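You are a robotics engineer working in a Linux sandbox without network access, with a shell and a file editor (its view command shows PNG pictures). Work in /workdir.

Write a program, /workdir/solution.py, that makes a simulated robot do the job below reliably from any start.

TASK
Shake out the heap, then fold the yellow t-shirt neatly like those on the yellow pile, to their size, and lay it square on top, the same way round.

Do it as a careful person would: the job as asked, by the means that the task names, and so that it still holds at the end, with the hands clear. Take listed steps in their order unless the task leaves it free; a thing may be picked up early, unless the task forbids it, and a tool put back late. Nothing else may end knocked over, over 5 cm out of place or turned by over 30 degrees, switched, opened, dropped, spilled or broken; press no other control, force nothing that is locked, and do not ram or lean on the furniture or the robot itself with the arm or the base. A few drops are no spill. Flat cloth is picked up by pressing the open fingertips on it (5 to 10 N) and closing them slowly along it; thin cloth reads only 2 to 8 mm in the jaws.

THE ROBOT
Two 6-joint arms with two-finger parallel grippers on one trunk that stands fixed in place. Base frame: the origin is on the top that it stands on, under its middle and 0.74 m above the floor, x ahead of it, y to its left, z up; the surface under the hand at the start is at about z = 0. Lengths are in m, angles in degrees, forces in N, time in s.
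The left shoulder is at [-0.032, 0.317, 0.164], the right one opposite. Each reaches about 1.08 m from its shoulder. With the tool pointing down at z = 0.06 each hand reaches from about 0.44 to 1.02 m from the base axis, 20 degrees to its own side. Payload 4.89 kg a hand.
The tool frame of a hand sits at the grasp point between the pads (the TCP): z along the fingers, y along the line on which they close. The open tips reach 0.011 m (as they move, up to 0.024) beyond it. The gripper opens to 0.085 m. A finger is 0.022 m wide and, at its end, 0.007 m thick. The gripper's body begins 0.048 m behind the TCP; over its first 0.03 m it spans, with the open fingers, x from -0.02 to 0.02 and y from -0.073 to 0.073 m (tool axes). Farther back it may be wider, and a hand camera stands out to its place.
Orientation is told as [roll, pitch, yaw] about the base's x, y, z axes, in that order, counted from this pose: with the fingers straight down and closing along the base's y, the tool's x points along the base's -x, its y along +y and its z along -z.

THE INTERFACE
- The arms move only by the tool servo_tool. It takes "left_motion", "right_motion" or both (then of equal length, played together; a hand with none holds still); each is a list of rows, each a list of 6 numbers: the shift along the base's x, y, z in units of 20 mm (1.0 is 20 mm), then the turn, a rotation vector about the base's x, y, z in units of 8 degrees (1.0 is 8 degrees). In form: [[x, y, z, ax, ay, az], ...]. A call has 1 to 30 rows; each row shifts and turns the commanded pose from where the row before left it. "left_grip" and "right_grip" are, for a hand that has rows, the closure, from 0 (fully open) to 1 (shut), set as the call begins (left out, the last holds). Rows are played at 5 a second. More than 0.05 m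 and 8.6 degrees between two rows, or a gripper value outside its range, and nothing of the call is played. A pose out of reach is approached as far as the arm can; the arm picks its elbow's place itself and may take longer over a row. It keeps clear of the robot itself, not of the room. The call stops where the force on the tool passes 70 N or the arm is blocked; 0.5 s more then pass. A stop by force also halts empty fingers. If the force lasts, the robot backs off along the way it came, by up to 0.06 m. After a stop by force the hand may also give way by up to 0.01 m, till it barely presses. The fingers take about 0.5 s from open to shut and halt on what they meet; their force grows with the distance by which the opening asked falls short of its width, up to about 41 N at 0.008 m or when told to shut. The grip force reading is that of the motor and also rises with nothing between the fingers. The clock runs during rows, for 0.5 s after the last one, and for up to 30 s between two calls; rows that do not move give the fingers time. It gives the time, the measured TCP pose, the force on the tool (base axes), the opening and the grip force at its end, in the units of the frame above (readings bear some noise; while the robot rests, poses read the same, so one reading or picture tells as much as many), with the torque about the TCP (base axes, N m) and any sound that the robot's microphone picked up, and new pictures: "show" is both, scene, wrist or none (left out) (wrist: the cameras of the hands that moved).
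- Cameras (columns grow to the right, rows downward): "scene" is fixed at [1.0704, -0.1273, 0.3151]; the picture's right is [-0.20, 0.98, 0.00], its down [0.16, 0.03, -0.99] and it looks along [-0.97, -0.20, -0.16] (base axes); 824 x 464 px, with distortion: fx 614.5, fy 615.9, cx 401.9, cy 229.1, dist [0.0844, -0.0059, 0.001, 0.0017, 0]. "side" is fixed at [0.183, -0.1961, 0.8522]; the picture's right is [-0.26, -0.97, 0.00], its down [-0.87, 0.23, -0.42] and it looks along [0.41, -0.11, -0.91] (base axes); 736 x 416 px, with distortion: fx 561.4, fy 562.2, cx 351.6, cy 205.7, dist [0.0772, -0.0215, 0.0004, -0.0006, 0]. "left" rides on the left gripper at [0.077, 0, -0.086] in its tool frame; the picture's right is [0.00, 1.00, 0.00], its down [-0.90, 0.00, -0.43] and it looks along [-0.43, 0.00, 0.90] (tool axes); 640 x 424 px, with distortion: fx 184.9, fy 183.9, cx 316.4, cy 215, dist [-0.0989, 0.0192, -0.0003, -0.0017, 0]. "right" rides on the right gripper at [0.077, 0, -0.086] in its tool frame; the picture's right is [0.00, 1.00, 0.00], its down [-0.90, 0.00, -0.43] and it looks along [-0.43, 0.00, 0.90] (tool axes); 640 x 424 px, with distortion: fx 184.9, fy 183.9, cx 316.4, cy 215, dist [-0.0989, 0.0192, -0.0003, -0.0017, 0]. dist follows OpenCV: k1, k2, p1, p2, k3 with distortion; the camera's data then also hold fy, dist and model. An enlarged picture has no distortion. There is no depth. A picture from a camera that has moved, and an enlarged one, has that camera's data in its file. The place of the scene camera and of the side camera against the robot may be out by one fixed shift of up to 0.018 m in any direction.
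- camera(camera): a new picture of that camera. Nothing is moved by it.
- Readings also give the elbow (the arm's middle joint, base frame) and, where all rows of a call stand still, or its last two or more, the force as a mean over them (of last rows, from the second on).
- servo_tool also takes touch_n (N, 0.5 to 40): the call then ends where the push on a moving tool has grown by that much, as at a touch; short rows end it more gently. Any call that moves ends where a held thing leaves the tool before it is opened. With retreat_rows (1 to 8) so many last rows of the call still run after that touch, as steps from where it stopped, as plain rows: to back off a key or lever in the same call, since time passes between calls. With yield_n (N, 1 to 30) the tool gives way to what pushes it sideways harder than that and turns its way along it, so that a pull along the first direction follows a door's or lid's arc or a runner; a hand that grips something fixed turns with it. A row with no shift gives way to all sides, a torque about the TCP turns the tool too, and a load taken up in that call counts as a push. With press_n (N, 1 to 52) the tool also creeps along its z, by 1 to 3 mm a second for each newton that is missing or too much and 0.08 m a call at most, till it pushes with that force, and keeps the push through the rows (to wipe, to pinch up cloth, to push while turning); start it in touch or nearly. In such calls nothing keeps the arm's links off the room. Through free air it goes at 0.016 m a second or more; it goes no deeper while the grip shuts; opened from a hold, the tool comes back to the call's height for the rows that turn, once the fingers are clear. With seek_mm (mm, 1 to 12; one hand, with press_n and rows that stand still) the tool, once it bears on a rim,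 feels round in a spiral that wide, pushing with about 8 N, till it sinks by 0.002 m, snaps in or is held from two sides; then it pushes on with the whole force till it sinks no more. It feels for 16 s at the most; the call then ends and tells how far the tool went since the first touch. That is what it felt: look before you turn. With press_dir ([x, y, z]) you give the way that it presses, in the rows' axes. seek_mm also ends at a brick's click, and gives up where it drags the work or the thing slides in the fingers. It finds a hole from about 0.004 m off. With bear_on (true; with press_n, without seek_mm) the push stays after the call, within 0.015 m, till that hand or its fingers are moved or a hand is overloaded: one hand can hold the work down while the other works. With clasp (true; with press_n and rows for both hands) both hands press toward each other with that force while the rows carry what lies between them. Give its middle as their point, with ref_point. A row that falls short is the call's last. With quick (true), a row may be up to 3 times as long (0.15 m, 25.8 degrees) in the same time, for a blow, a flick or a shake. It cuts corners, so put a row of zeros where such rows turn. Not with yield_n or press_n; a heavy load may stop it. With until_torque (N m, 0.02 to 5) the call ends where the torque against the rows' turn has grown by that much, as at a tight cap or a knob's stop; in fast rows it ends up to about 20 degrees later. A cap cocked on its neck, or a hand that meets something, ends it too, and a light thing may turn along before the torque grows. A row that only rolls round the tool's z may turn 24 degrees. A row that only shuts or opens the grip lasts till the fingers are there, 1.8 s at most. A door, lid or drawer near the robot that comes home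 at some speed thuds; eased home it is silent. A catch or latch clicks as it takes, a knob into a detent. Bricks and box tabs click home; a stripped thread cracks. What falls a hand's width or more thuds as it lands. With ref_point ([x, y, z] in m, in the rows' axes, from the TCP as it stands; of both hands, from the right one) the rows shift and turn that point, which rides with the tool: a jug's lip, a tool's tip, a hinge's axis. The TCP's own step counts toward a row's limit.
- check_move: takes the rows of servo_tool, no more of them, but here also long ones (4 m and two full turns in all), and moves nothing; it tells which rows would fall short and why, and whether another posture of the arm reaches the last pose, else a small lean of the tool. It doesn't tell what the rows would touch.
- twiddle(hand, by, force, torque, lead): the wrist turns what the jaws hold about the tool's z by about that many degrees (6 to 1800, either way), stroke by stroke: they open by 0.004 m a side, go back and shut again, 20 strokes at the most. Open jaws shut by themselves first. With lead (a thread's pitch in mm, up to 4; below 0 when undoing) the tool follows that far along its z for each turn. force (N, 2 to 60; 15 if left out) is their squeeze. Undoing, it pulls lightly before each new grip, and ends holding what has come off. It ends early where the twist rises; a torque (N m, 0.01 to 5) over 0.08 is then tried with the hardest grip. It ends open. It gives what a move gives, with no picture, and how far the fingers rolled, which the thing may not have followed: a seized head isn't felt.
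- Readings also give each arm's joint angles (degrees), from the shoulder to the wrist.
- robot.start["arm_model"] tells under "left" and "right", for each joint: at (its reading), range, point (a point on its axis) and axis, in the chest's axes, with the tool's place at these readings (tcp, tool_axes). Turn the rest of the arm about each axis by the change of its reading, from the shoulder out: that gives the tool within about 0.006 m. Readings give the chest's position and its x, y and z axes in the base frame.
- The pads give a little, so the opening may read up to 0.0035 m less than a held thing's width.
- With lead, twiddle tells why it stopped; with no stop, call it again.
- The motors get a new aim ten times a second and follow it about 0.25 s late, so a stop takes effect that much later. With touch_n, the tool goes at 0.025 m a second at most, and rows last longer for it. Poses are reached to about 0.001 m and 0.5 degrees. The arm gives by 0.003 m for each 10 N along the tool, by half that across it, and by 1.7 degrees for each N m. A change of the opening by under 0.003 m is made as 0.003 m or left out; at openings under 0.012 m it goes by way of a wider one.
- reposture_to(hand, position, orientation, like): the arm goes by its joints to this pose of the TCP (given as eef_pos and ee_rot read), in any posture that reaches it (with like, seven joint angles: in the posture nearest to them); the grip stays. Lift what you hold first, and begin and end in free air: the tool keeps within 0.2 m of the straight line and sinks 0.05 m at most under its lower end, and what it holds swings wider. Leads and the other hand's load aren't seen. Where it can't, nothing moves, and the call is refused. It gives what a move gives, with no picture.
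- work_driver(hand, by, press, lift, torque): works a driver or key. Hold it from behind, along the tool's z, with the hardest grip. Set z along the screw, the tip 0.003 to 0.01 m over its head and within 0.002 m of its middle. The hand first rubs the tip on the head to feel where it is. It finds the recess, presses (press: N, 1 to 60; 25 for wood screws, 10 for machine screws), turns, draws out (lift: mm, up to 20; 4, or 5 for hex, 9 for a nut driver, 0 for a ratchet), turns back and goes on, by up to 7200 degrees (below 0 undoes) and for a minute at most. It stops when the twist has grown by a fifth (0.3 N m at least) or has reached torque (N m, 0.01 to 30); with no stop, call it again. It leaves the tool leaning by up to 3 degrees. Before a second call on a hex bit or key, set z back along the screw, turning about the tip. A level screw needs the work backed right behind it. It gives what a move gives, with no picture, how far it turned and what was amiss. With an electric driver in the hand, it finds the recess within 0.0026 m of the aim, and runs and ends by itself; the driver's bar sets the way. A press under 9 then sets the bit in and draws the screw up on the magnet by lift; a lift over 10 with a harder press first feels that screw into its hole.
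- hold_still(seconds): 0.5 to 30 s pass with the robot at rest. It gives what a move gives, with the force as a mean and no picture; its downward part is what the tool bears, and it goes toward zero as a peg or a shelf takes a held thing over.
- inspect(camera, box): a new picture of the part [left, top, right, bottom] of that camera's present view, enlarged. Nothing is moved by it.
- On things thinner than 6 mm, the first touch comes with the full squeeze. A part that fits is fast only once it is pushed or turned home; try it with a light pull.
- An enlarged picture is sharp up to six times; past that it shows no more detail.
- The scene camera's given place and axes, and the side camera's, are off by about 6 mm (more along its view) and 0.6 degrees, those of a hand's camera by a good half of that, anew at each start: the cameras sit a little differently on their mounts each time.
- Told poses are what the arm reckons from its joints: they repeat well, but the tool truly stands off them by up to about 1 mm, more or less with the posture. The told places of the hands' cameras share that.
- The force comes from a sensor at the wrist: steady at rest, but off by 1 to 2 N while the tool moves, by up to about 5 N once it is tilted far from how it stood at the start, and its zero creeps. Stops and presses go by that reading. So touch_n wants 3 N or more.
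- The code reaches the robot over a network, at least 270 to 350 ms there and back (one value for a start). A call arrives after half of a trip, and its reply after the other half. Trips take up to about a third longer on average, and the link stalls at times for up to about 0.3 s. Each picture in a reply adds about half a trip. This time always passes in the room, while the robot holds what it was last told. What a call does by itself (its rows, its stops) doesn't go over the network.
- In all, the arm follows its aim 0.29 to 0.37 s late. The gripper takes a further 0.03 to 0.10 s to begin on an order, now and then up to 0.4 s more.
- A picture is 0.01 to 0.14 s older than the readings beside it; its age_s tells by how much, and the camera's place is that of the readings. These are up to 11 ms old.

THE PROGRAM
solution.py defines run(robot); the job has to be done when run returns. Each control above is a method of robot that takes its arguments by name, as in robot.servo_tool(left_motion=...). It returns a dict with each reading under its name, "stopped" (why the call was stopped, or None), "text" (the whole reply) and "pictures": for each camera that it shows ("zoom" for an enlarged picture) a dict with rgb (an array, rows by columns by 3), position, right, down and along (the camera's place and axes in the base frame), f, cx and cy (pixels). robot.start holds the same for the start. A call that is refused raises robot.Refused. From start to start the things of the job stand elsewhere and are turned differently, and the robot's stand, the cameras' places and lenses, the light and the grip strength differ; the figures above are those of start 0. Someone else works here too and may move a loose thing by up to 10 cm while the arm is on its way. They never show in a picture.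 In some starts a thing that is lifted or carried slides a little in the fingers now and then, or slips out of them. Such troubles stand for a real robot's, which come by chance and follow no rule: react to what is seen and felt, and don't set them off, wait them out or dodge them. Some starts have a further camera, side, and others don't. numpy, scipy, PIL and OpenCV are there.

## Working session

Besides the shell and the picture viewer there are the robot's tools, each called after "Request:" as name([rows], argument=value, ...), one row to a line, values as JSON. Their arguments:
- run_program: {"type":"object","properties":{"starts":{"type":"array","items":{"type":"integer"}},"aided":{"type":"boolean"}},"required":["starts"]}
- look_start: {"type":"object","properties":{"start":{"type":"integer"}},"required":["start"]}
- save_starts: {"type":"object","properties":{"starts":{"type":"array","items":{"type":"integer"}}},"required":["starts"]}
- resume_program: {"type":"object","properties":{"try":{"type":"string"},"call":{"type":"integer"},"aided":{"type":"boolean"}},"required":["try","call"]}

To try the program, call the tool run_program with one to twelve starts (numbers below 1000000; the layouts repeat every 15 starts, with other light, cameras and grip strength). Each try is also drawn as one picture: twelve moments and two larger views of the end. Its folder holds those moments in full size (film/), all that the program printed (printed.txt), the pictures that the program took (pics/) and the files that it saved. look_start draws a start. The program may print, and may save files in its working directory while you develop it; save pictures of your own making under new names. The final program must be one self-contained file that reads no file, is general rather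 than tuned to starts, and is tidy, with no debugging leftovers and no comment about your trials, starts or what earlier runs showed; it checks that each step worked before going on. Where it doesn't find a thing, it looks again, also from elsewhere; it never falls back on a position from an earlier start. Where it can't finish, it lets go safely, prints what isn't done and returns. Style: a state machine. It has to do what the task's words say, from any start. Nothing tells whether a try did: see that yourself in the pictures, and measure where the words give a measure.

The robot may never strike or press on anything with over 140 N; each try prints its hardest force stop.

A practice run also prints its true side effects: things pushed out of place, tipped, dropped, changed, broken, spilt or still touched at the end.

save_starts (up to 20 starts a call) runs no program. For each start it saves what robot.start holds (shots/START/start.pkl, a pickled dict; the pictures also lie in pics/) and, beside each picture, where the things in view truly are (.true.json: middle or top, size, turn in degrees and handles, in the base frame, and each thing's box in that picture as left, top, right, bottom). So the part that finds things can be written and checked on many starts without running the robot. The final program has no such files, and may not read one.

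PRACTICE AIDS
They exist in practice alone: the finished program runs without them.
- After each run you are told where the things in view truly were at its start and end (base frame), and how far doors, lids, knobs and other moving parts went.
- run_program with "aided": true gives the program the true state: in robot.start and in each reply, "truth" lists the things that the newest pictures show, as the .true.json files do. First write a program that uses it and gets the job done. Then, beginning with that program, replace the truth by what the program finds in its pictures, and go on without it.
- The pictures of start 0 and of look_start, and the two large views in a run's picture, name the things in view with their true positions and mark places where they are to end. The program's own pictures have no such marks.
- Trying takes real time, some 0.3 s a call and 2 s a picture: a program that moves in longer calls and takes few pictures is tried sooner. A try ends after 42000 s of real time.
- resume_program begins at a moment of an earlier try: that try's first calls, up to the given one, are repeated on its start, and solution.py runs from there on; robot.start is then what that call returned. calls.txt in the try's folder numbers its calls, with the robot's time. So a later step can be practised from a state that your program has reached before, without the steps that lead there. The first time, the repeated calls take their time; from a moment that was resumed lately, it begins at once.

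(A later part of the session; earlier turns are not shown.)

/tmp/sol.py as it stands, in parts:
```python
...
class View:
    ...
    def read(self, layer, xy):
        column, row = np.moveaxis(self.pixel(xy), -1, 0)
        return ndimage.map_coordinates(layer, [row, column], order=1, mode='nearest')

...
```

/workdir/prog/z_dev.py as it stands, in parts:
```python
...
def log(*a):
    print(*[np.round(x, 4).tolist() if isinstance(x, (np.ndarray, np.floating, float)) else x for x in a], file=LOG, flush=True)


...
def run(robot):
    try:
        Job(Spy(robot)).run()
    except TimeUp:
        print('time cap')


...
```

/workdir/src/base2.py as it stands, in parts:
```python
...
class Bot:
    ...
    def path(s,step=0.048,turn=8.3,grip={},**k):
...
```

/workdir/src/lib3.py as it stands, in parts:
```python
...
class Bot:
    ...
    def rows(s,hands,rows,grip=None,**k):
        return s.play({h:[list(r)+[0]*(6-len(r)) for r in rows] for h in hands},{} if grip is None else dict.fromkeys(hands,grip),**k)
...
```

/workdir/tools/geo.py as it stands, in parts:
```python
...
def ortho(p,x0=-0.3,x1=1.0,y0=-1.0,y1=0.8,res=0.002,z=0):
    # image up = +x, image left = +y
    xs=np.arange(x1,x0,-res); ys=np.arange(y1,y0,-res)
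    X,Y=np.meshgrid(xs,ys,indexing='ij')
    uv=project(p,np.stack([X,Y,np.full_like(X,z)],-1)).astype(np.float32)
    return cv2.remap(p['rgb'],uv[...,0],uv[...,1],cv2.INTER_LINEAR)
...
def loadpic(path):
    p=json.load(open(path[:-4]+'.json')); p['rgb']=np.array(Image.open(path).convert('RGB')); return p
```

```bash
cd /workdir && ls runs | tail -30; for s in 154 159 161 163 152 155 164; do echo "=== $s"; grep -E "^pile|pile again|check|TRUTH|packet|chosen" runs/021_start$s/log.txt | tail -9 | cut -c1-420; done
```

```text
016_start24
016_start25
016_start26
017_start27
017_start28
017_start29
017_start30
017_start32
017_start37
017_start45
017_start47
017_start52
017_start60
017_start67
017_start75
018_start11
019_start9
020_start14
021_start150
021_start151
021_start152
021_start153
021_start154
021_start155
021_start156
021_start157
021_start159
021_start161
021_start163
021_start164
=== 154
   TRUTH {'name': 'yellow t-shirt','centre': [0.368,0.057,0.014],'corners': [[0.258,-0.019,0.008],[0.451,-0.033,0.013],[0.46,0.147,0.018],[0.27,0.148,0.011]],'top_z': 0.051,'own_corners': [[0.317,0.118,0.026],[0.256,0.028,0.013],[0.331,0.013,0.011],[0.345,0.055,0.025]],'lies_open': 0.25,'neck': [0.258,0.064,0.002]}
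   TRUTH {'name': 'folded yellow t-shirt','centre': [0.158,-0.193,0.031],'size': [0.189,0.229,0.021],'yaw': -91.0,'tilt': 0,'foot_top_z': [0.021,0.042]}
   packet 0.2193 [0.169, 0.171, 0.179, 0.178, 0.177] 0.9249
   TRUTH {'name': 'yellow t-shirt','centre': [0.368,0.057,0.014],'corners': [[0.258,-0.019,0.008],[0.451,-0.033,0.013],[0.46,0.147,0.018],[0.27,0.148,0.011]],'top_z': 0.051,'own_corners': [[0.317,0.118,0.026],[0.256,0.028,0.013],[0.331,0.013,0.011],[0.345,0.055,0.025]],'lies_open': 0.25,'neck': [0.258,0.064,0.002]}
   TRUTH {'name': 'folded yellow t-shirt','centre': [0.158,-0.193,0.031],'size': [0.189,0.229,0.021],'yaw': -91.0,'tilt': 0,'foot_top_z': [0.021,0.042]}
pile again (array([ 0.1515, -0.1919]), 178.8, 0.176, 0.211)
   TRUTH {'name': 'yellow t-shirt','centre': [0.165,-0.201,0.058],'corners': [[0.088,-0.11,0.055],[0.078,-0.291,0.054],[0.278,-0.267,0.045],[0.245,-0.108,0.075]],'top_z': 0.083,'own_corners': [[0.236,-0.141,0.046],[0.273,-0.221,0.055],[0.19,-0.249,0.06],[0.172,-0.207,0.055]],'lies_open': 0.24,'neck': [0.258,-0.189,0.054]}
   TRUTH {'name': 'folded yellow t-shirt','centre': [0.158,-0.193,0.031],'size': [0.189,0.229,0.021],'yaw': -91.0,'tilt': 0,'foot_top_z': [0.021,0.042]}
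   check [-0.0125, -0.0157, 0.0001, -0.0017] -0.006 0.1281 0.1402 0.9075 1.2317
=== 159
   TRUTH {'name': 'yellow t-shirt','centre': [0.352,0.023,0.014],'corners': [[0.24,-0.057,0.025],[0.444,-0.07,0.012],[0.453,0.095,0.017],[0.253,0.11,0.003]],'top_z': 0.043,'own_corners': [[0.258,0.035,0.004],[0.237,-0.019,0.006],[0.321,0.041,0.013],[0.34,0.075,0.015]],'lies_open': 0.26,'neck': [0.241,0.021,0.002]}
   TRUTH {'name': 'folded yellow t-shirt','centre': [0.131,-0.193,0.031],'size': [0.189,0.229,0.021],'yaw': -93.0,'tilt': 0,'foot_top_z': [0.021,0.042]}
   packet 0.2253 [0.171, 0.173, 0.167, 0.171, 0.174] 0.9449
   TRUTH {'name': 'yellow t-shirt','centre': [0.352,0.023,0.014],'corners': [[0.24,-0.057,0.025],[0.444,-0.07,0.012],[0.453,0.095,0.017],[0.253,0.11,0.003]],'top_z': 0.043,'own_corners': [[0.258,0.035,0.004],[0.237,-0.019,0.006],[0.321,0.041,0.013],[0.34,0.075,0.015]],'lies_open': 0.26,'neck': [0.241,0.021,0.002]}
   TRUTH {'name': 'folded yellow t-shirt','centre': [0.131,-0.193,0.031],'size': [0.189,0.229,0.021],'yaw': -93.0,'tilt': 0,'foot_top_z': [0.021,0.042]}
pile again (array([ 0.1276, -0.1957]), 177.6, 0.176, 0.211)
   TRUTH {'name': 'yellow t-shirt','centre': [0.14,-0.195,0.058],'corners': [[0.048,-0.278,0.064],[0.253,-0.278,0.039],[0.244,-0.115,0.053],[0.069,-0.112,0.065]],'top_z': 0.087,'own_corners': [[0.236,-0.19,0.051],[0.253,-0.243,0.052],[0.161,-0.182,0.06],[0.153,-0.138,0.058]],'lies_open': 0.24,'neck': [0.232,-0.209,0.05]}
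   TRUTH {'name': 'folded yellow t-shirt','centre': [0.131,-0.193,0.031],'size': [0.189,0.229,0.021],'yaw': -93.0,'tilt': 0,'foot_top_z': [0.021,0.042]}
   check [-0.0117, -0.015, -0.0038, -0.0013] -0.0059 0.1347 0.1407 0.9113 1.125
=== 161
   TRUTH {'name': 'yellow t-shirt','centre': [0.356,0.02,0.013],'corners': [[0.253,0.121,0.02],[0.259,-0.07,0.002],[0.453,-0.067,0.014],[0.452,0.108,0.027]],'top_z': 0.036,'own_corners': [[0.246,0.065,0.005],[0.247,-0.013,0.006],[0.343,0.013,0.01],[0.337,-0.008,0.027]],'lies_open': 0.27,'neck': [0.252,0.028,0.002]}
   TRUTH {'name': 'folded yellow t-shirt','centre': [0.143,-0.185,0.031],'size': [0.189,0.229,0.021],'yaw': -84.0,'tilt': 0,'foot_top_z': [0.021,0.042]}
   packet 0.2163 [0.189, 0.187, 0.187, 0.186, 0.184] 0.942
   TRUTH {'name': 'yellow t-shirt','centre': [0.356,0.02,0.013],'corners': [[0.253,0.121,0.02],[0.259,-0.07,0.002],[0.453,-0.067,0.014],[0.452,0.108,0.027]],'top_z': 0.036,'own_corners': [[0.246,0.065,0.005],[0.247,-0.013,0.006],[0.343,0.013,0.01],[0.337,-0.008,0.027]],'lies_open': 0.27,'neck': [0.252,0.028,0.002]}
   TRUTH {'name': 'folded yellow t-shirt','centre': [0.143,-0.185,0.031],'size': [0.189,0.229,0.021],'yaw': -84.0,'tilt': 0,'foot_top_z': [0.021,0.042]}
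pile again (array([ 0.1413, -0.1851]), -173.9, 0.181, 0.216)
   TRUTH {'name': 'yellow t-shirt','centre': [0.146,-0.187,0.055],'corners': [[0.04,-0.109,0.058],[0.068,-0.284,0.058],[0.273,-0.248,0.046],[0.243,-0.074,0.032]],'top_z': 0.079,'own_corners': [[0.253,-0.133,0.059],[0.264,-0.206,0.052],[0.148,-0.194,0.058],[0.143,-0.219,0.046]],'lies_open': 0.28,'neck': [0.231,-0.171,0.047]}
   TRUTH {'name': 'folded yellow t-shirt','centre': [0.143,-0.185,0.031],'size': [0.189,0.229,0.021],'yaw': -84.0,'tilt': 0,'foot_top_z': [0.021,0.042]}
   check [-0.0088, -0.0121, 0.0048, -0.0013] 0.0018 0.1453 0.1439 0.9382 1.1717
=== 163
   TRUTH {'name': 'yellow t-shirt','centre': [0.359,0.021,0.013],'corners': [[0.251,0.105,0.017],[0.255,-0.066,0.031],[0.453,-0.072,0.025],[0.452,0.116,0.009]],'top_z': 0.039,'own_corners': [[0.245,0.06,0.008],[0.255,-0.016,0.005],[0.342,-0.03,0.018],[0.332,0.06,0.017]],'lies_open': 0.26,'neck': [0.255,0.019,0.002]}
   TRUTH {'name': 'folded yellow t-shirt','centre': [0.146,-0.188,0.031],'size': [0.189,0.229,0.021],'yaw': -106.0,'tilt': 0,'foot_top_z': [0.021,0.042]}
   packet 0.219 [0.179, 0.184, 0.185, 0.187, 0.191] 0.9263
   TRUTH {'name': 'yellow t-shirt','centre': [0.359,0.021,0.013],'corners': [[0.251,0.105,0.017],[0.255,-0.066,0.031],[0.453,-0.072,0.025],[0.452,0.116,0.009]],'top_z': 0.039,'own_corners': [[0.245,0.06,0.008],[0.255,-0.016,0.005],[0.342,-0.03,0.018],[0.332,0.06,0.017]],'lies_open': 0.26,'neck': [0.255,0.019,0.002]}
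   TRUTH {'name': 'folded yellow t-shirt','centre': [0.146,-0.188,0.031],'size': [0.189,0.229,0.021],'yaw': -106.0,'tilt': 0,'foot_top_z': [0.021,0.042]}
pile again (array([ 0.1404, -0.1869]), 165.5, 0.179, 0.216)
   TRUTH {'name': 'yellow t-shirt','centre': [0.155,-0.199,0.059],'corners': [[0.064,-0.266,0.058],[0.25,-0.296,0.034],[0.284,-0.127,0.047],[0.103,-0.093,0.067]],'top_z': 0.088,'own_corners': [[0.276,-0.178,0.058],[0.252,-0.244,0.053],[0.145,-0.249,0.054],[0.173,-0.161,0.056]],'lies_open': 0.25,'neck': [0.231,-0.219,0.049]}
   TRUTH {'name': 'folded yellow t-shirt','centre': [0.146,-0.188,0.031],'size': [0.189,0.229,0.021],'yaw': -106.0,'tilt': 0,'foot_top_z': [0.021,0.042]}
   check [-0.0158, -0.019, 0.0034, -0.002] -0.0107 0.1387 0.1442 0.8937 1.1217
=== 152
   TRUTH {'name': 'yellow t-shirt','centre': [0.143,-0.243,0.057],'corners': [[0.061,-0.152,0.05],[0.059,-0.32,0.065],[0.249,-0.314,0.028],[0.243,-0.153,0.021]],'top_z': 0.088,'own_corners': [[0.256,-0.208,0.032],[0.247,-0.274,0.056],[0.147,-0.307,0.06],[0.123,-0.199,0.068]],'lies_open': 0.24,'neck': [0.228,-0.254,0.056]}
   TRUTH {'name': 'folded yellow t-shirt','centre': [0.12,-0.236,0.031],'size': [0.189,0.229,0.021],'yaw': -96.0,'tilt': 0,'foot_top_z': [0.021,0.042]}
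   TRUTH {'name': 'yellow t-shirt','centre': [0.143,-0.243,0.057],'corners': [[0.061,-0.152,0.05],[0.059,-0.32,0.065],[0.249,-0.314,0.028],[0.243,-0.153,0.021]],'top_z': 0.088,'own_corners': [[0.256,-0.208,0.032],[0.247,-0.274,0.056],[0.147,-0.307,0.06],[0.123,-0.199,0.068]],'lies_open': 0.24,'neck': [0.228,-0.254,0.056]}
   TRUTH {'name': 'folded yellow t-shirt','centre': [0.12,-0.236,0.031],'size': [0.189,0.229,0.021],'yaw': -96.0,'tilt': 0,'foot_top_z': [0.021,0.042]}
   TRUTH {'name': 'yellow t-shirt','centre': [0.452,0.0,0.015],'corners': [[0.359,0.217,0.005],[0.412,-0.126,0.029],[0.517,-0.176,0.015],[0.524,0.203,0.002]],'top_z': 0.053,'own_corners': [[0.472,0.186,0.002],[0.359,0.217,0.005],[0.409,-0.029,0.001],[0.511,-0.098,0.001]],'lies_open': 0.4,'neck': [0.479,-0.106,0.001]}
   TRUTH {'name': 'yellow t-shirt','centre': [0.396,0.034,0.006],'corners': [[0.302,0.286,0.014],[0.323,-0.166,0.002],[0.498,-0.15,0.007],[0.571,0.149,0.002]],'top_z': 0.029,'own_corners': [[0.562,0.154,0.005],[0.313,0.29,0.007],[0.494,0.08,0.001],[0.484,-0.155,0.001]],'lies_open': 0.58,'neck': [0.369,-0.132,0.002]}
   TRUTH {'name': 'yellow t-shirt','centre': [0.426,0.066,0.004],'corners': [[0.302,0.285,0.002],[0.3,-0.133,0.011],[0.66,-0.058,0.013],[0.634,0.232,0.02]],'top_z': 0.027,'own_corners': [[0.66,-0.058,0.013],[0.634,0.231,0.009],[0.297,0.277,0.006],[0.346,-0.11,0.001]],'lies_open': 0.91,'neck': [0.227,0.04,0.003]}
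   TRUTH {'name': 'yellow t-shirt','centre': [0.458,0.033,0.006],'corners': [[0.327,0.235,0.008],[0.316,-0.111,0.01],[0.597,-0.096,0.01],[0.604,0.249,0.003]],'top_z': 0.038,'own_corners': [[0.318,0.207,0.002],[0.604,0.249,0.003],[0.581,-0.001,0.022],[0.29,-0.029,0.015]],'lies_open': 0.76,'neck': [0.459,-0.05,0.006]}
   TRUTH {'name': 'folded yellow t-shirt','centre': [0.12,-0.236,0.031],'size': [0.189,0.229,0.021],'yaw': -96.0,'tilt': 0,'foot_top_z': [0.021,0.042]}
=== 155
   TRUTH {'name': 'yellow t-shirt','centre': [0.14,-0.192,0.06],'corners': [[0.058,-0.112,0.061],[0.069,-0.278,0.051],[0.249,-0.266,0.049],[0.247,-0.106,0.041]],'top_z': 0.092,'own_corners': [[0.249,-0.165,0.046],[0.244,-0.218,0.053],[0.131,-0.146,0.079],[0.122,-0.184,0.055]],'lies_open': 0.23,'neck': [0.224,-0.195,0.049]}
   TRUTH {'name': 'folded yellow t-shirt','centre': [0.121,-0.191,0.031],'size': [0.189,0.229,0.021],'yaw': -97.0,'tilt': 0,'foot_top_z': [0.021,0.042]}
   check [-0.0097, -0.0245, 0.007, -0.0018] -0.0063 0.129 0.1419 0.8944 1.2717
   TRUTH {'name': 'yellow t-shirt','centre': [0.14,-0.192,0.06],'corners': [[0.058,-0.112,0.061],[0.069,-0.278,0.051],[0.249,-0.266,0.049],[0.247,-0.106,0.041]],'top_z': 0.092,'own_corners': [[0.249,-0.165,0.046],[0.244,-0.218,0.053],[0.131,-0.146,0.079],[0.122,-0.184,0.055]],'lies_open': 0.23,'neck': [0.224,-0.195,0.049]}
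   TRUTH {'name': 'folded yellow t-shirt','centre': [0.121,-0.191,0.031],'size': [0.189,0.229,0.021],'yaw': -97.0,'tilt': 0,'foot_top_z': [0.021,0.042]}
   TRUTH {'name': 'yellow t-shirt','centre': [0.464,-0.076,0.017],'corners': [[0.373,0.082,0.008],[0.377,-0.13,0.029],[0.539,-0.163,0.022],[0.525,0.056,0.004]],'top_z': 0.054,'own_corners': [[0.473,0.058,0.002],[0.383,0.083,0.002],[0.518,-0.117,0.011],[0.475,-0.065,0.029]],'lies_open': 0.26,'neck': [0.461,-0.067,0.004]}
   TRUTH {'name': 'yellow t-shirt','centre': [0.404,-0.03,0.009],'corners': [[0.319,-0.105,0.008],[0.431,-0.216,0.008],[0.561,0.046,0.002],[0.339,0.202,0.005]],'top_z': 0.048,'own_corners': [[0.541,0.019,0.018],[0.323,0.197,0.011],[0.562,0.036,0.002],[0.447,-0.098,0.018]],'lies_open': 0.45,'neck': [0.446,-0.163,0.008]}
   TRUTH {'name': 'yellow t-shirt','centre': [0.404,-0.03,0.009],'corners': [[0.319,-0.105,0.008],[0.431,-0.216,0.008],[0.561,0.046,0.002],[0.339,0.202,0.005]],'top_z': 0.048,'own_corners': [[0.541,0.019,0.018],[0.323,0.197,0.011],[0.562,0.036,0.002],[0.447,-0.098,0.018]],'lies_open': 0.45,'neck': [0.446,-0.163,0.008]}
   TRUTH {'name': 'yellow t-shirt','centre': [0.449,0.077,0.015],'corners': [[0.354,0.231,0.014],[0.475,-0.191,0.006],[0.503,-0.156,0.002],[0.481,0.277,0.005]],'top_z': 0.044,'own_corners': [[0.523,0.059,0.001],[0.477,-0.172,0.018],[0.414,0.153,0.038],[0.477,0.265,0.001]],'lies_open': 0.41,'neck': [0.372,0.227,0.018]}
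=== 164
   TRUTH {'name': 'folded yellow t-shirt','centre': [0.137,-0.176,0.031],'size': [0.189,0.229,0.021],'yaw': -91.0,'tilt': 0,'foot_top_z': [0.021,0.042]}
   check [-0.0, -0.024, 0.006, -0.002] 0.0123 0.1271 0.1389 0.9081 1.1733
   TRUTH {'name': 'yellow t-shirt','centre': [0.151,-0.17,0.058],'corners': [[0.066,-0.083,0.061],[0.074,-0.259,0.055],[0.262,-0.25,0.035],[0.26,-0.08,0.033]],'top_z': 0.087,'own_corners': [[0.267,-0.136,0.058],[0.249,-0.209,0.058],[0.135,-0.145,0.079],[0.156,-0.131,0.06]],'lies_open': 0.25,'neck': [0.238,-0.163,0.054]}
   TRUTH {'name': 'folded yellow t-shirt','centre': [0.137,-0.176,0.031],'size': [0.189,0.229,0.021],'yaw': -91.0,'tilt': 0,'foot_top_z': [0.021,0.042]}
   TRUTH {'name': 'yellow t-shirt','centre': [0.465,-0.077,0.017],'corners': [[0.388,0.077,0.008],[0.392,-0.164,0.028],[0.549,-0.152,0.036],[0.517,0.068,0.014]],'top_z': 0.047,'own_corners': [[0.478,0.061,0.002],[0.432,0.07,0.001],[0.488,-0.111,0.007],[0.474,-0.056,0.034]],'lies_open': 0.27,'neck': [0.463,-0.037,0.021]}
   TRUTH {'name': 'yellow t-shirt','centre': [0.465,-0.077,0.017],'corners': [[0.388,0.077,0.008],[0.392,-0.164,0.028],[0.549,-0.152,0.036],[0.517,0.068,0.014]],'top_z': 0.047,'own_corners': [[0.478,0.061,0.002],[0.432,0.07,0.001],[0.488,-0.111,0.007],[0.474,-0.056,0.034]],'lies_open': 0.27,'neck': [0.463,-0.037,0.021]}
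   TRUTH {'name': 'yellow t-shirt','centre': [0.475,0.038,0.014],'corners': [[0.438,-0.173,0.017],[0.485,-0.17,0.014],[0.582,0.176,0.008],[0.4,0.213,0.004]],'top_z': 0.047,'own_corners': [[0.476,-0.119,0.029],[0.433,-0.053,0.041],[0.406,0.206,0.01],[0.568,0.183,0.004]],'lies_open': 0.39,'neck': [0.493,0.18,0.002]}
   TRUTH {'name': 'yellow t-shirt','centre': [0.464,0.018,0.004],'corners': [[0.333,0.238,0.008],[0.332,-0.169,0.003],[0.718,-0.053,0.004],[0.621,0.154,0.002]],'top_z': 0.03,'own_corners': [[0.424,-0.08,0.018],[0.386,-0.063,0.015],[0.34,0.231,0.009],[0.717,-0.041,0.003]],'lies_open': 0.81,'neck': [0.574,0.174,0.002]}
   TRUTH {'name': 'yellow t-shirt','centre': [0.452,0.039,0.005],'corners': [[0.296,0.186,0.001],[0.278,-0.078,0.008],[0.664,-0.113,0.013],[0.676,0.185,0.013]],'top_z': 0.03,'own_corners': [[0.676,0.185,0.013],[0.662,-0.112,0.002],[0.382,-0.145,0.006],[0.386,0.181,0.001]],'lies_open': 0.84,'neck': [0.263,0.046,0.002]}
```

```bash
cd /workdir && cat tools/m6.py; ls runs/021_start154 runs/021_start154/film
```

```text
import sys,glob;sys.path.insert(0,'tools')
from geo import *
# usage: m6.py out cols res run... : all zooms of the runs, each run starting a new row
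out=sys.argv[1]; n=int(sys.argv[2]); res=float(sys.argv[3]); rows=[]; H,W=int(0.56/res),int(0.62/res)
for d in sys.argv[4:]:
    d,_,r=d.partition(':'); sl=slice(*[int(x) if x else None for x in r.split(':')]) if r else slice(1,None)
    ims=[]
    for f in sorted(glob.glob(f'runs/{d}/pics/*_zoom.png'))[sl]:
        p=loadpic(f); P=np.array(p['position']); A=np.array(p['along']); c=P-A*P[2]/A[2]
        a=np.array([0.33*A[2],0,0])*0; c=P[:2]+(c[:2]-P[:2])*0.32
        im=ortho(p,c[0]-0.29,c[0]+0.28,c[1]-0.32,c[1]+0.31,res)[:H,:W].copy()
        cv2.putText(im,d[4:].replace('start','')+':'+f.split('/')[-1][:3],(2,12),0,.45,(255,0,0)); ims.append(im)
    while len(ims)%n: ims.append(np.zeros((H,W,3),np.uint8))
    rows+=[np.hstack(ims[i:i+n]) for i in range(0,len(ims),n)]
Image.fromarray(np.vstack(rows)).save(out)
runs/021_start154:
calls.txt
film
film.png
log.txt
pics
printed.txt
solution.py

runs/021_start154/film:
00_0s.png
01_13s.png
02_33s.png
03_45s.png
04_65s.png
05_78s.png
06_94s.png
07_106s.png
08_129s.png
09_149s.png
10_182s.png
11_200s.png
```

View /workdir/runs/021_start161/film.png

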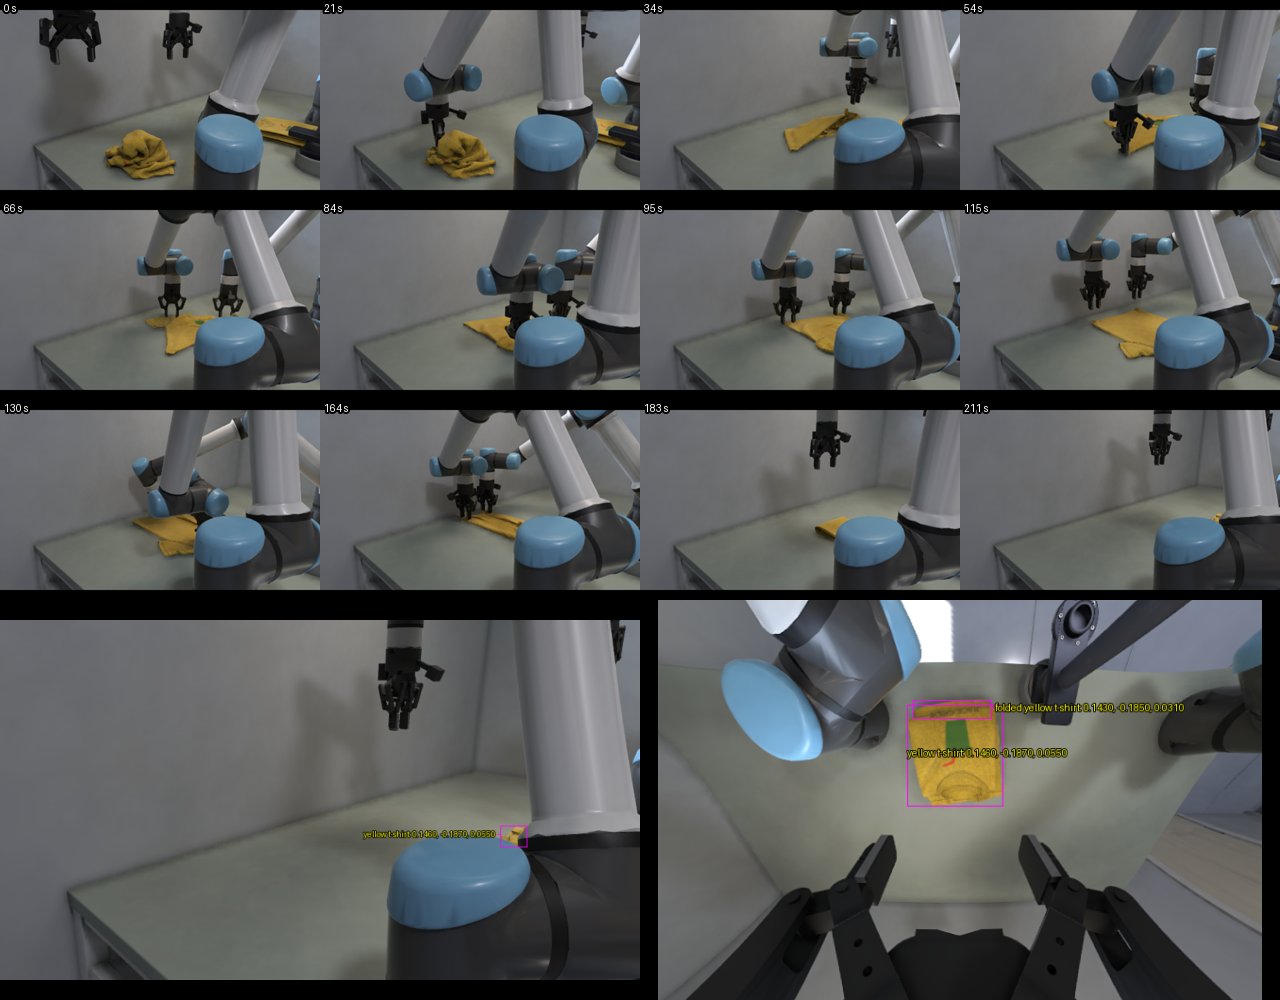

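```bash
cd /workdir && cat > tools/m7.py <<'EOF'
import sys,glob;sys.path.insert(0,'tools')
from geo import *
# usage: m7.py out run... : pile before / after (zooms whose camera is near the pile, height ~0.45)
out=sys.argv[1]; rows=[]; res=0.001
for d in sys.argv[2:]:
    import re
    L=open(f'runs/{d}/log.txt').read()
    m=re.search(r'^pile \[([-\d.]+), ([-\d.]+)\]',L,re.M); c=np.array([float(m[1]),float(m[2])])
    fs=[f for f in sorted(glob.glob(f'runs/{d}/pics/*_zoom.png')) if abs(loadpic(f)['position'][2]-0.45)<0.01]
    ims=[]
    for f,z in zip(fs[1:3],(0.04,0.06)):
        p=loadpic(f); im=ortho(p,c[0]-0.16,c[0]+0.17,c[1]-0.15,c[1]+0.16,res,z)[:320,:300].copy()
        cv2.putText(im,d[4:].replace('start','')+':'+f.split('/')[-1][:3],(2,12),0,.45,(255,0,0)); ims.append(im)
    while len(ims)<2: ims.append(np.zeros((320,300,3),np.uint8))
    rows.append(np.hstack(ims))
while len(rows)%3: rows.append(0*rows[0])
Image.fromarray(np.vstack([np.hstack(rows[i:i+3]) for i in range(0,len(rows),3)])).save(out)
EOF
sed -n 1,60p tools/geo.py; python tools/m7.py /tmp/m.png 021_start154 021_start159 021_start161 021_start163 021_start152 021_start155 021_start164
```

```text
import numpy as np,cv2,pickle,json
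from PIL import Image
def project(p,P):
    P=np.asarray(P,float); d=P-np.asarray(p['position'])
    z=d@np.asarray(p['along']); zz=np.where(z>1e-3,z,1e-3)
    x=d@np.asarray(p['right'])/zz; y=d@np.asarray(p['down'])/zz
    ok=z>1e-3
    r2=x*x+y*y
    if 'dist' in p and p['dist'] is not None:
        k1,k2,p1,p2,k3=p['dist']
        ok&=r2<9
        s=1+k1*r2+k2*r2*r2+k3*r2**3
        x,y=x*s+2*p1*x*y+p2*(r2+2*x*x),y*s+p1*(r2+2*y*y)+2*p2*x*y
    u=p['f']*x+p['cx']; v=p.get('fy',p['f'])*y+p['cy']
    return np.stack([np.where(ok,u,-1e4),np.where(ok,v,-1e4)],-1)
def ortho(p,x0=-0.3,x1=1.0,y0=-1.0,y1=0.8,res=0.002,z=0):
    # image up = +x, image left = +y
    xs=np.arange(x1,x0,-res); ys=np.arange(y1,y0,-res)
    X,Y=np.meshgrid(xs,ys,indexing='ij')
    uv=project(p,np.stack([X,Y,np.full_like(X,z)],-1)).astype(np.float32)
    return cv2.remap(p['rgb'],uv[...,0],uv[...,1],cv2.INTER_LINEAR)
def grid(im,x0=-0.3,x1=1.0,y0=-1.0,y1=0.8,res=0.002,step=0.1):
    im=im.copy()
    for x in np.arange(np.ceil(x0/step)*step,x1+1e-6,step):
        r=int(round((x1-x)/res)); ov=im.copy(); cv2.line(ov,(0,r),(im.shape[1],r),(0,255,255),1); im=cv2.addWeighted(ov,.3,im,.7,0); cv2.putText(im,f'{x:.1f}',(0,r),0,.4,(255,0,0))
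    for y in np.arange(np.ceil(y0/step)*step,y1+1e-6,step):
        c=int(round((y1-y)/res)); ov=im.copy(); cv2.line(ov,(c,0),(c,im.shape[0]),(0,255,255),1); im=cv2.addWeighted(ov,.3,im,.7,0); cv2.putText(im,f'{y:.1f}',(c,12),0,.4,(255,0,0))
    return im
def loadpic(path):
    p=json.load(open(path[:-4]+'.json')); p['rgb']=np.array(Image.open(path).convert('RGB')); return p
```

View /tmp/m.png

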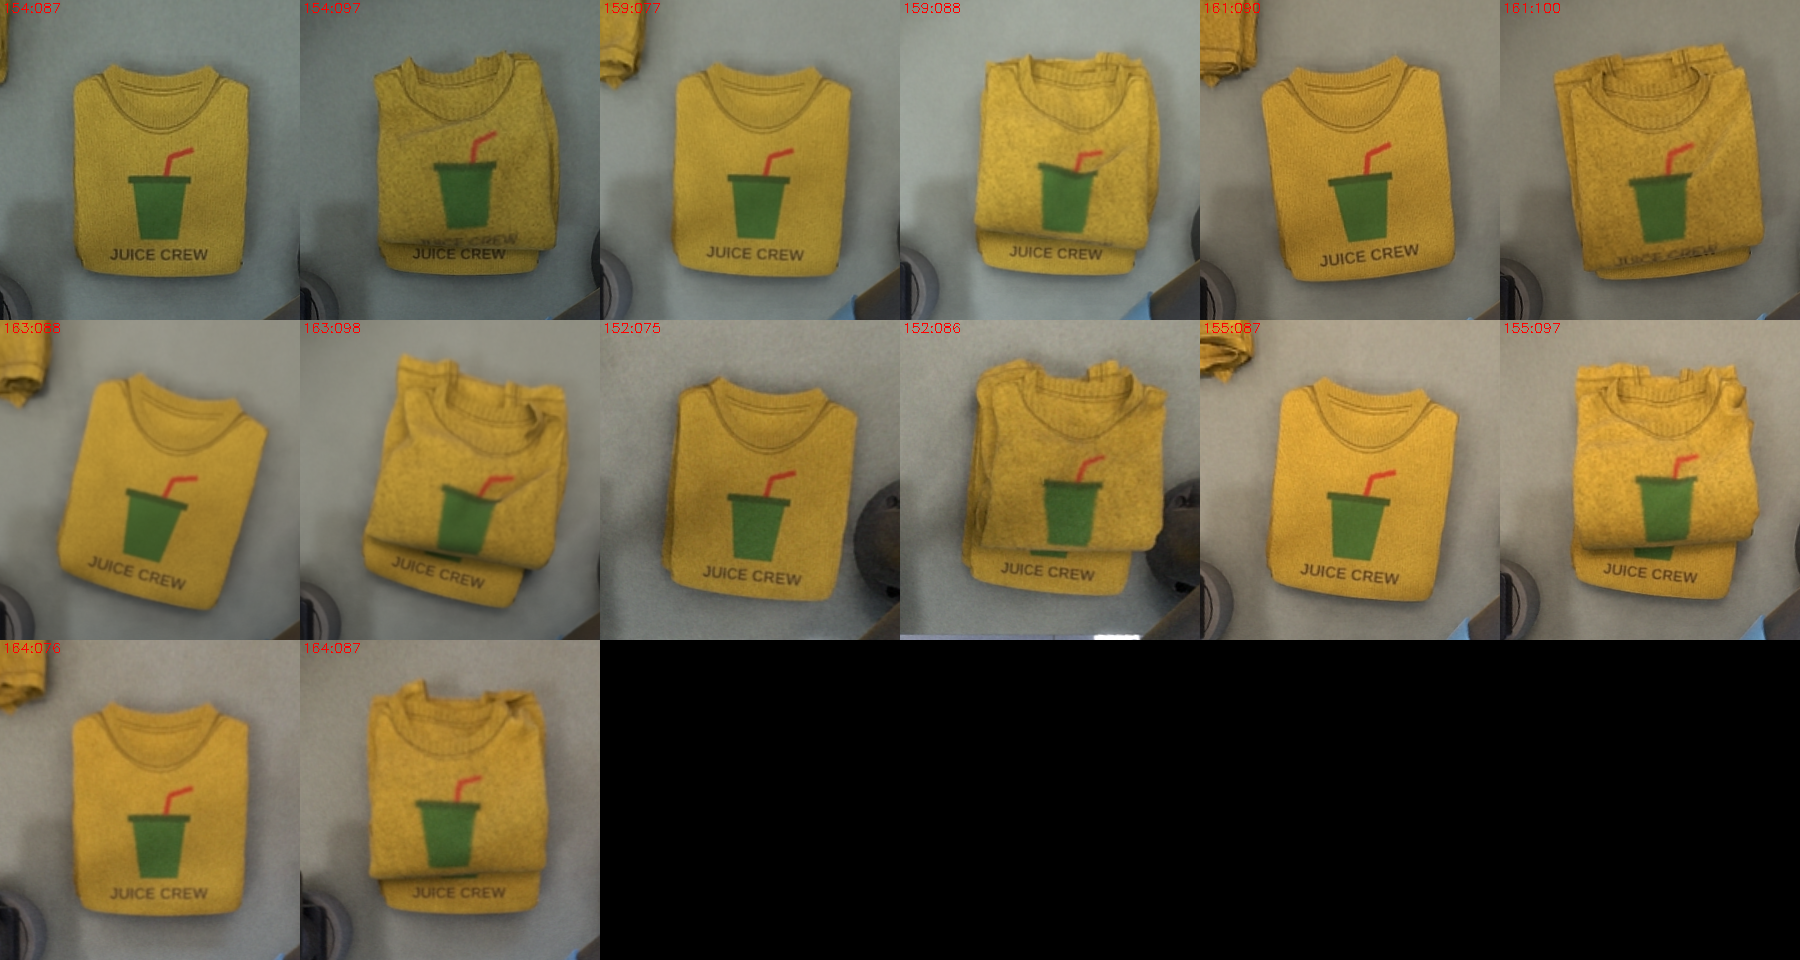

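```bash
cd /workdir && for s in 155 161; do echo "=== $s"; awk '/== FOLD_HALF/{f=1} f{print} /check/{if(f) exit}' runs/021_start$s/log.txt | grep -v "folded yellow" | cut -c1-330; done; tail -25 runs/021_start161/calls.txt | cut -c1-150
```

```text
=== 155
== FOLD_HALF 143.9
#56 t=148.7  l=[0.648,0.122,0.026] [0,0,-85] w=0.04 F=[0,0,2] r=[0.659,-0.008,0.027] [0,0,95] w=0.0403 F=[-1,0,3]
#57 t=150.2  l=[0.648,0.122,0.026] [0,0,-85] w=0.04 F=[0,1,7] r=[0.659,-0.008,0.026] [0,0,95] w=0.0403 F=[-1,0,7]
#58 t=151.6  l=[0.649,0.122,0.027] [0,0,-85] w=0.0036 F=[0,1,9] r=[0.66,-0.008,0.028] [0,0,95] w=0.0039 F=[-2,0,9]
#59 t=156.7  l=[0.258,0.087,0.04] [25,0,-84] w=0.0036 F=[3,0,0] r=[0.27,-0.045,0.04] [-25,0,96] w=0.0036 F=[0,0,0]
#60 t=158.6  l=[0.243,0.085,0.097] [25,0,-85] w=0.0317 F=[2,0,-1] r=[0.255,-0.046,0.097] [-25,0,96] w=0.0317 F=[-1,0,0]
== STACK 158.6
#61 t=164.4  l=[0.33,0.028,0.452] [0,0,0] w=0.0853 F=[1,0,-1] r=[0.418,-0.101,0.278] [0,0,0] w=0.0317 F=[-1,0,0]
#62 inspect
   TRUTH {'name': 'yellow t-shirt','centre': [0.357,0.029,0.013],'corners': [[0.242,0.096,0.022],[0.266,-0.071,0.017],[0.457,-0.05,0.018],[0.439,0.122,0.018]],'top_z': 0.038,'own_corners': [[0.244,0.034,0.002],[0.25,-0.021,0.013],[0.345,0.071,0.008],[0.37,0.036,0.025]],'lies_open': 0.26,'neck': [0.252,0.013,0.002]}
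   collar 0.0034 [0.0111, 0.0069] 0.7003
   packet 0.2203 [0.176, 0.178, 0.179, 0.177, 0.176] 0.9279
#63 t=167.5  l=[0.419,0.1,0.277] [0,0,0] w=0.0853 F=[0,0,0] r=[0.123,-0.187,0.363] [0,0,0] w=0.0853 F=[0,0,0]
#64 inspect
   TRUTH {'name': 'yellow t-shirt','centre': [0.357,0.029,0.013],'corners': [[0.242,0.096,0.022],[0.266,-0.071,0.017],[0.457,-0.05,0.018],[0.439,0.122,0.018]],'top_z': 0.038,'own_corners': [[0.244,0.034,0.002],[0.25,-0.021,0.013],[0.345,0.071,0.008],[0.37,0.036,0.025]],'lies_open': 0.26,'neck': [0.252,0.013,0.002]}
pile again (array([ 0.1143, -0.1871]), 173.8, 0.177, 0.213)
#65 t=172.6  l=[0.264,0.084,0.025] [10,0,-83] w=0.0497 F=[0,-1,8] r=[0.28,-0.051,0.027] [-10,0,98] w=0.0497 F=[-2,0,8]
#66 t=174.9  l=[0.265,0.085,0.03] [11,0,-83] w=0.0096 F=[3,1,12] r=[0.282,-0.051,0.03] [-10,0,98] w=0.0081 F=[0,2,9]
#67 t=177.3  l=[0.376,0.099,0.114] [0,0,-83] w=0.0083 F=[1,-1,-2] r=[0.393,-0.037,0.113] [0,0,97] w=0.0075 F=[0,1,0]
   left behind 1 0.0 1.0
   left behind 1 0.0 0.0
   left behind -1 0.0 0.0
   left behind -1 0.0 1.0
#68 t=183.9  l=[0.011,-0.107,0.303] [0,0,-96] w=0.0081 F=[1,-1,-1] r=[-0.003,-0.243,0.303] [0,-1,84] w=0.0075 F=[0,1,0]
#69 t=188.5  l=[0.215,-0.128,0.09] [-50,0,-96] w=0.0073 F=[-2,0,-1] r=[0.19,-0.257,0.095] [21,12,92] w=0.0073 F=[0,1,1]
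#70 t=190.4  l=[0.242,-0.131,0.138] [-50,0,-96] w=0.0325 F=[-2,1,-1] r=[0.202,-0.249,0.153] [21,12,93] w=0.0325 F=[0,0,0]
== CHECK 190.4
#71 t=194.3  l=[0.498,-0.101,0.28] [0,0,0] w=0.0325 F=[1,0,-1] r=[0.121,-0.187,0.363] [0,0,0] w=0.0853 F=[0,0,-1]
#72 inspect
   TRUTH {'name': 'yellow t-shirt','centre': [0.14,-0.192,0.06],'corners': [[0.058,-0.112,0.061],[0.069,-0.278,0.051],[0.249,-0.266,0.049],[0.247,-0.106,0.041]],'top_z': 0.092,'own_corners': [[0.249,-0.165,0.046],[0.244,-0.218,0.053],[0.131,-0.146,0.079],[0.122,-0.184,0.055]],'lies_open': 0.23,'neck': [0.224,-0.195,0.049]}
   check [-0.0097, -0.0245, 0.007, -0.0018] -0.0063 0.129 0.1419 0.8944 1.2717
=== 161
== FOLD_HALF 157.2
#57 t=162.1  l=[0.658,0.084,0.026] [0,0,-92] w=0.0405 F=[0,0,2] r=[0.654,-0.058,0.027] [0,0,88] w=0.0405 F=[0,0,2]
#58 t=163.6  l=[0.658,0.084,0.025] [0,0,-92] w=0.0408 F=[-1,0,8] r=[0.654,-0.058,0.026] [0,0,88] w=0.0408 F=[-1,-1,7]
#59 t=165.2  l=[0.659,0.083,0.027] [0,0,-92] w=0.0032 F=[0,-2,8] r=[0.654,-0.057,0.027] [0,0,88] w=0.0041 F=[-1,0,8]
#60 t=170.5  l=[0.265,0.093,0.041] [25,0,-91] w=0.0032 F=[-1,0,-1] r=[0.262,-0.048,0.041] [-25,0,89] w=0.0041 F=[0,0,-1]
#61 t=173.3  l=[0.252,0.094,0.097] [25,0,-91] w=0.032 F=[-1,0,-1] r=[0.247,-0.048,0.098] [-25,0,89] w=0.032 F=[0,0,-2]
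== STACK 173.3
#62 t=179.3  l=[0.329,0.02,0.453] [0,0,0] w=0.0852 F=[0,0,-1] r=[0.419,-0.101,0.278] [0,0,0] w=0.032 F=[0,0,0]
#63 inspect
   TRUTH {'name': 'yellow t-shirt','centre': [0.356,0.02,0.013],'corners': [[0.253,0.121,0.02],[0.259,-0.07,0.002],[0.453,-0.067,0.014],[0.452,0.108,0.027]],'top_z': 0.036,'own_corners': [[0.246,0.065,0.005],[0.247,-0.013,0.006],[0.343,0.013,0.01],[0.337,-0.008,0.027]],'lies_open': 0.27,'neck': [0.252,0.028,0.002]}
   collar 0.0035 [-0.0033, 0.0046] 1.1906
   packet 0.2163 [0.189, 0.187, 0.187, 0.186, 0.184] 0.942
#64 t=183.1  l=[0.419,0.1,0.279] [0,0,0] w=0.0852 F=[0,0,0] r=[0.15,-0.185,0.362] [0,0,0] w=0.0852 F=[0,-1,0]
#65 inspect
   TRUTH {'name': 'yellow t-shirt','centre': [0.356,0.02,0.013],'corners': [[0.253,0.121,0.02],[0.259,-0.07,0.002],[0.453,-0.067,0.014],[0.452,0.108,0.027]],'top_z': 0.036,'own_corners': [[0.246,0.065,0.005],[0.247,-0.013,0.006],[0.343,0.013,0.01],[0.337,-0.008,0.027]],'lies_open': 0.27,'neck': [0.252,0.028,0.002]}
pile again (array([ 0.1413, -0.1851]), -173.9, 0.181, 0.216)
#66 t=188.0  l=[0.269,0.098,0.026] [10,0,-93] w=0.0485 F=[-1,0,5] r=[0.264,-0.049,0.026] [-10,0,88] w=0.0488 F=[0,-1,7]
#67 t=190.8  l=[0.271,0.098,0.03] [11,0,-93] w=0.008 F=[1,0,12] r=[0.265,-0.049,0.031] [-11,0,88] w=0.0056 F=[1,1,9]
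#68 t=194.0  l=[0.381,0.096,0.113] [0,0,-92] w=0.0068 F=[0,-1,-1] r=[0.377,-0.054,0.113] [0,0,88] w=0.0053 F=[0,1,0]
   left behind 1 0.0 1.0
   left behind 1 0.0 0.0
   left behind -1 0.0 0.0
   left behind -1 0.0 1.0
#69 t=199.5  l=[0.024,-0.122,0.296] [0,0,-84] w=0.0068 F=[0,-2,-1] r=[0.042,-0.271,0.296] [0,0,96] w=0.0053 F=[0,2,0]
#70 t=204.4  l=[0.223,-0.102,0.086] [-50,0,-84] w=0.0065 F=[3,-3,1] r=[0.229,-0.245,0.092] [20,12,104] w=0.0053 F=[-1,2,1]
#71 t=206.5  l=[0.25,-0.098,0.134] [-50,0,-84] w=0.0325 F=[2,-2,1] r=[0.239,-0.236,0.149] [20,12,104] w=0.032 F=[0,0,0]
== CHECK 206.5
#72 t=210.3  l=[0.496,-0.099,0.279] [0,0,0] w=0.0325 F=[0,0,0] r=[0.149,-0.186,0.362] [0,0,0] w=0.0852 F=[0,0,0]
#73 inspect
   TRUTH {'name': 'yellow t-shirt','centre': [0.146,-0.187,0.055],'corners': [[0.04,-0.109,0.058],[0.068,-0.284,0.058],[0.273,-0.248,0.046],[0.243,-0.074,0.032]],'top_z': 0.079,'own_corners': [[0.253,-0.133,0.059],[0.264,-0.206,0.052],[0.148,-0.194,0.058],[0.143,-0.219,0.046]],'lies_open': 0.28,'neck': [0.231,-0.171,0.047]}
   check [-0.0088, -0.0121, 0.0048, -0.0013] 0.0018 0.1453 0.1439 0.9382 1.1717
49 135.7 s servo_tool
50 136.1 s inspect
51 139.9 s servo_tool
52 142.6 s servo_tool
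53 146.9 s servo_tool
54 154.1 s servo_tool
55 157.2 s servo_tool
56 157.6 s inspect
57 162.1 s servo_tool
58 163.6 s servo_tool
59 165.2 s servo_tool
60 170.5 s servo_tool
61 173.3 s servo_tool
62 179.3 s servo_tool
63 179.6 s inspect
64 183.1 s servo_tool
65 183.5 s inspect
66 188.0 s servo_tool
67 190.8 s servo_tool
68 194.0 s servo_tool
69 199.5 s servo_tool
70 204.4 s servo_tool
71 206.5 s servo_tool
72 210.3 s servo_tool
73 210.7 s inspect
```

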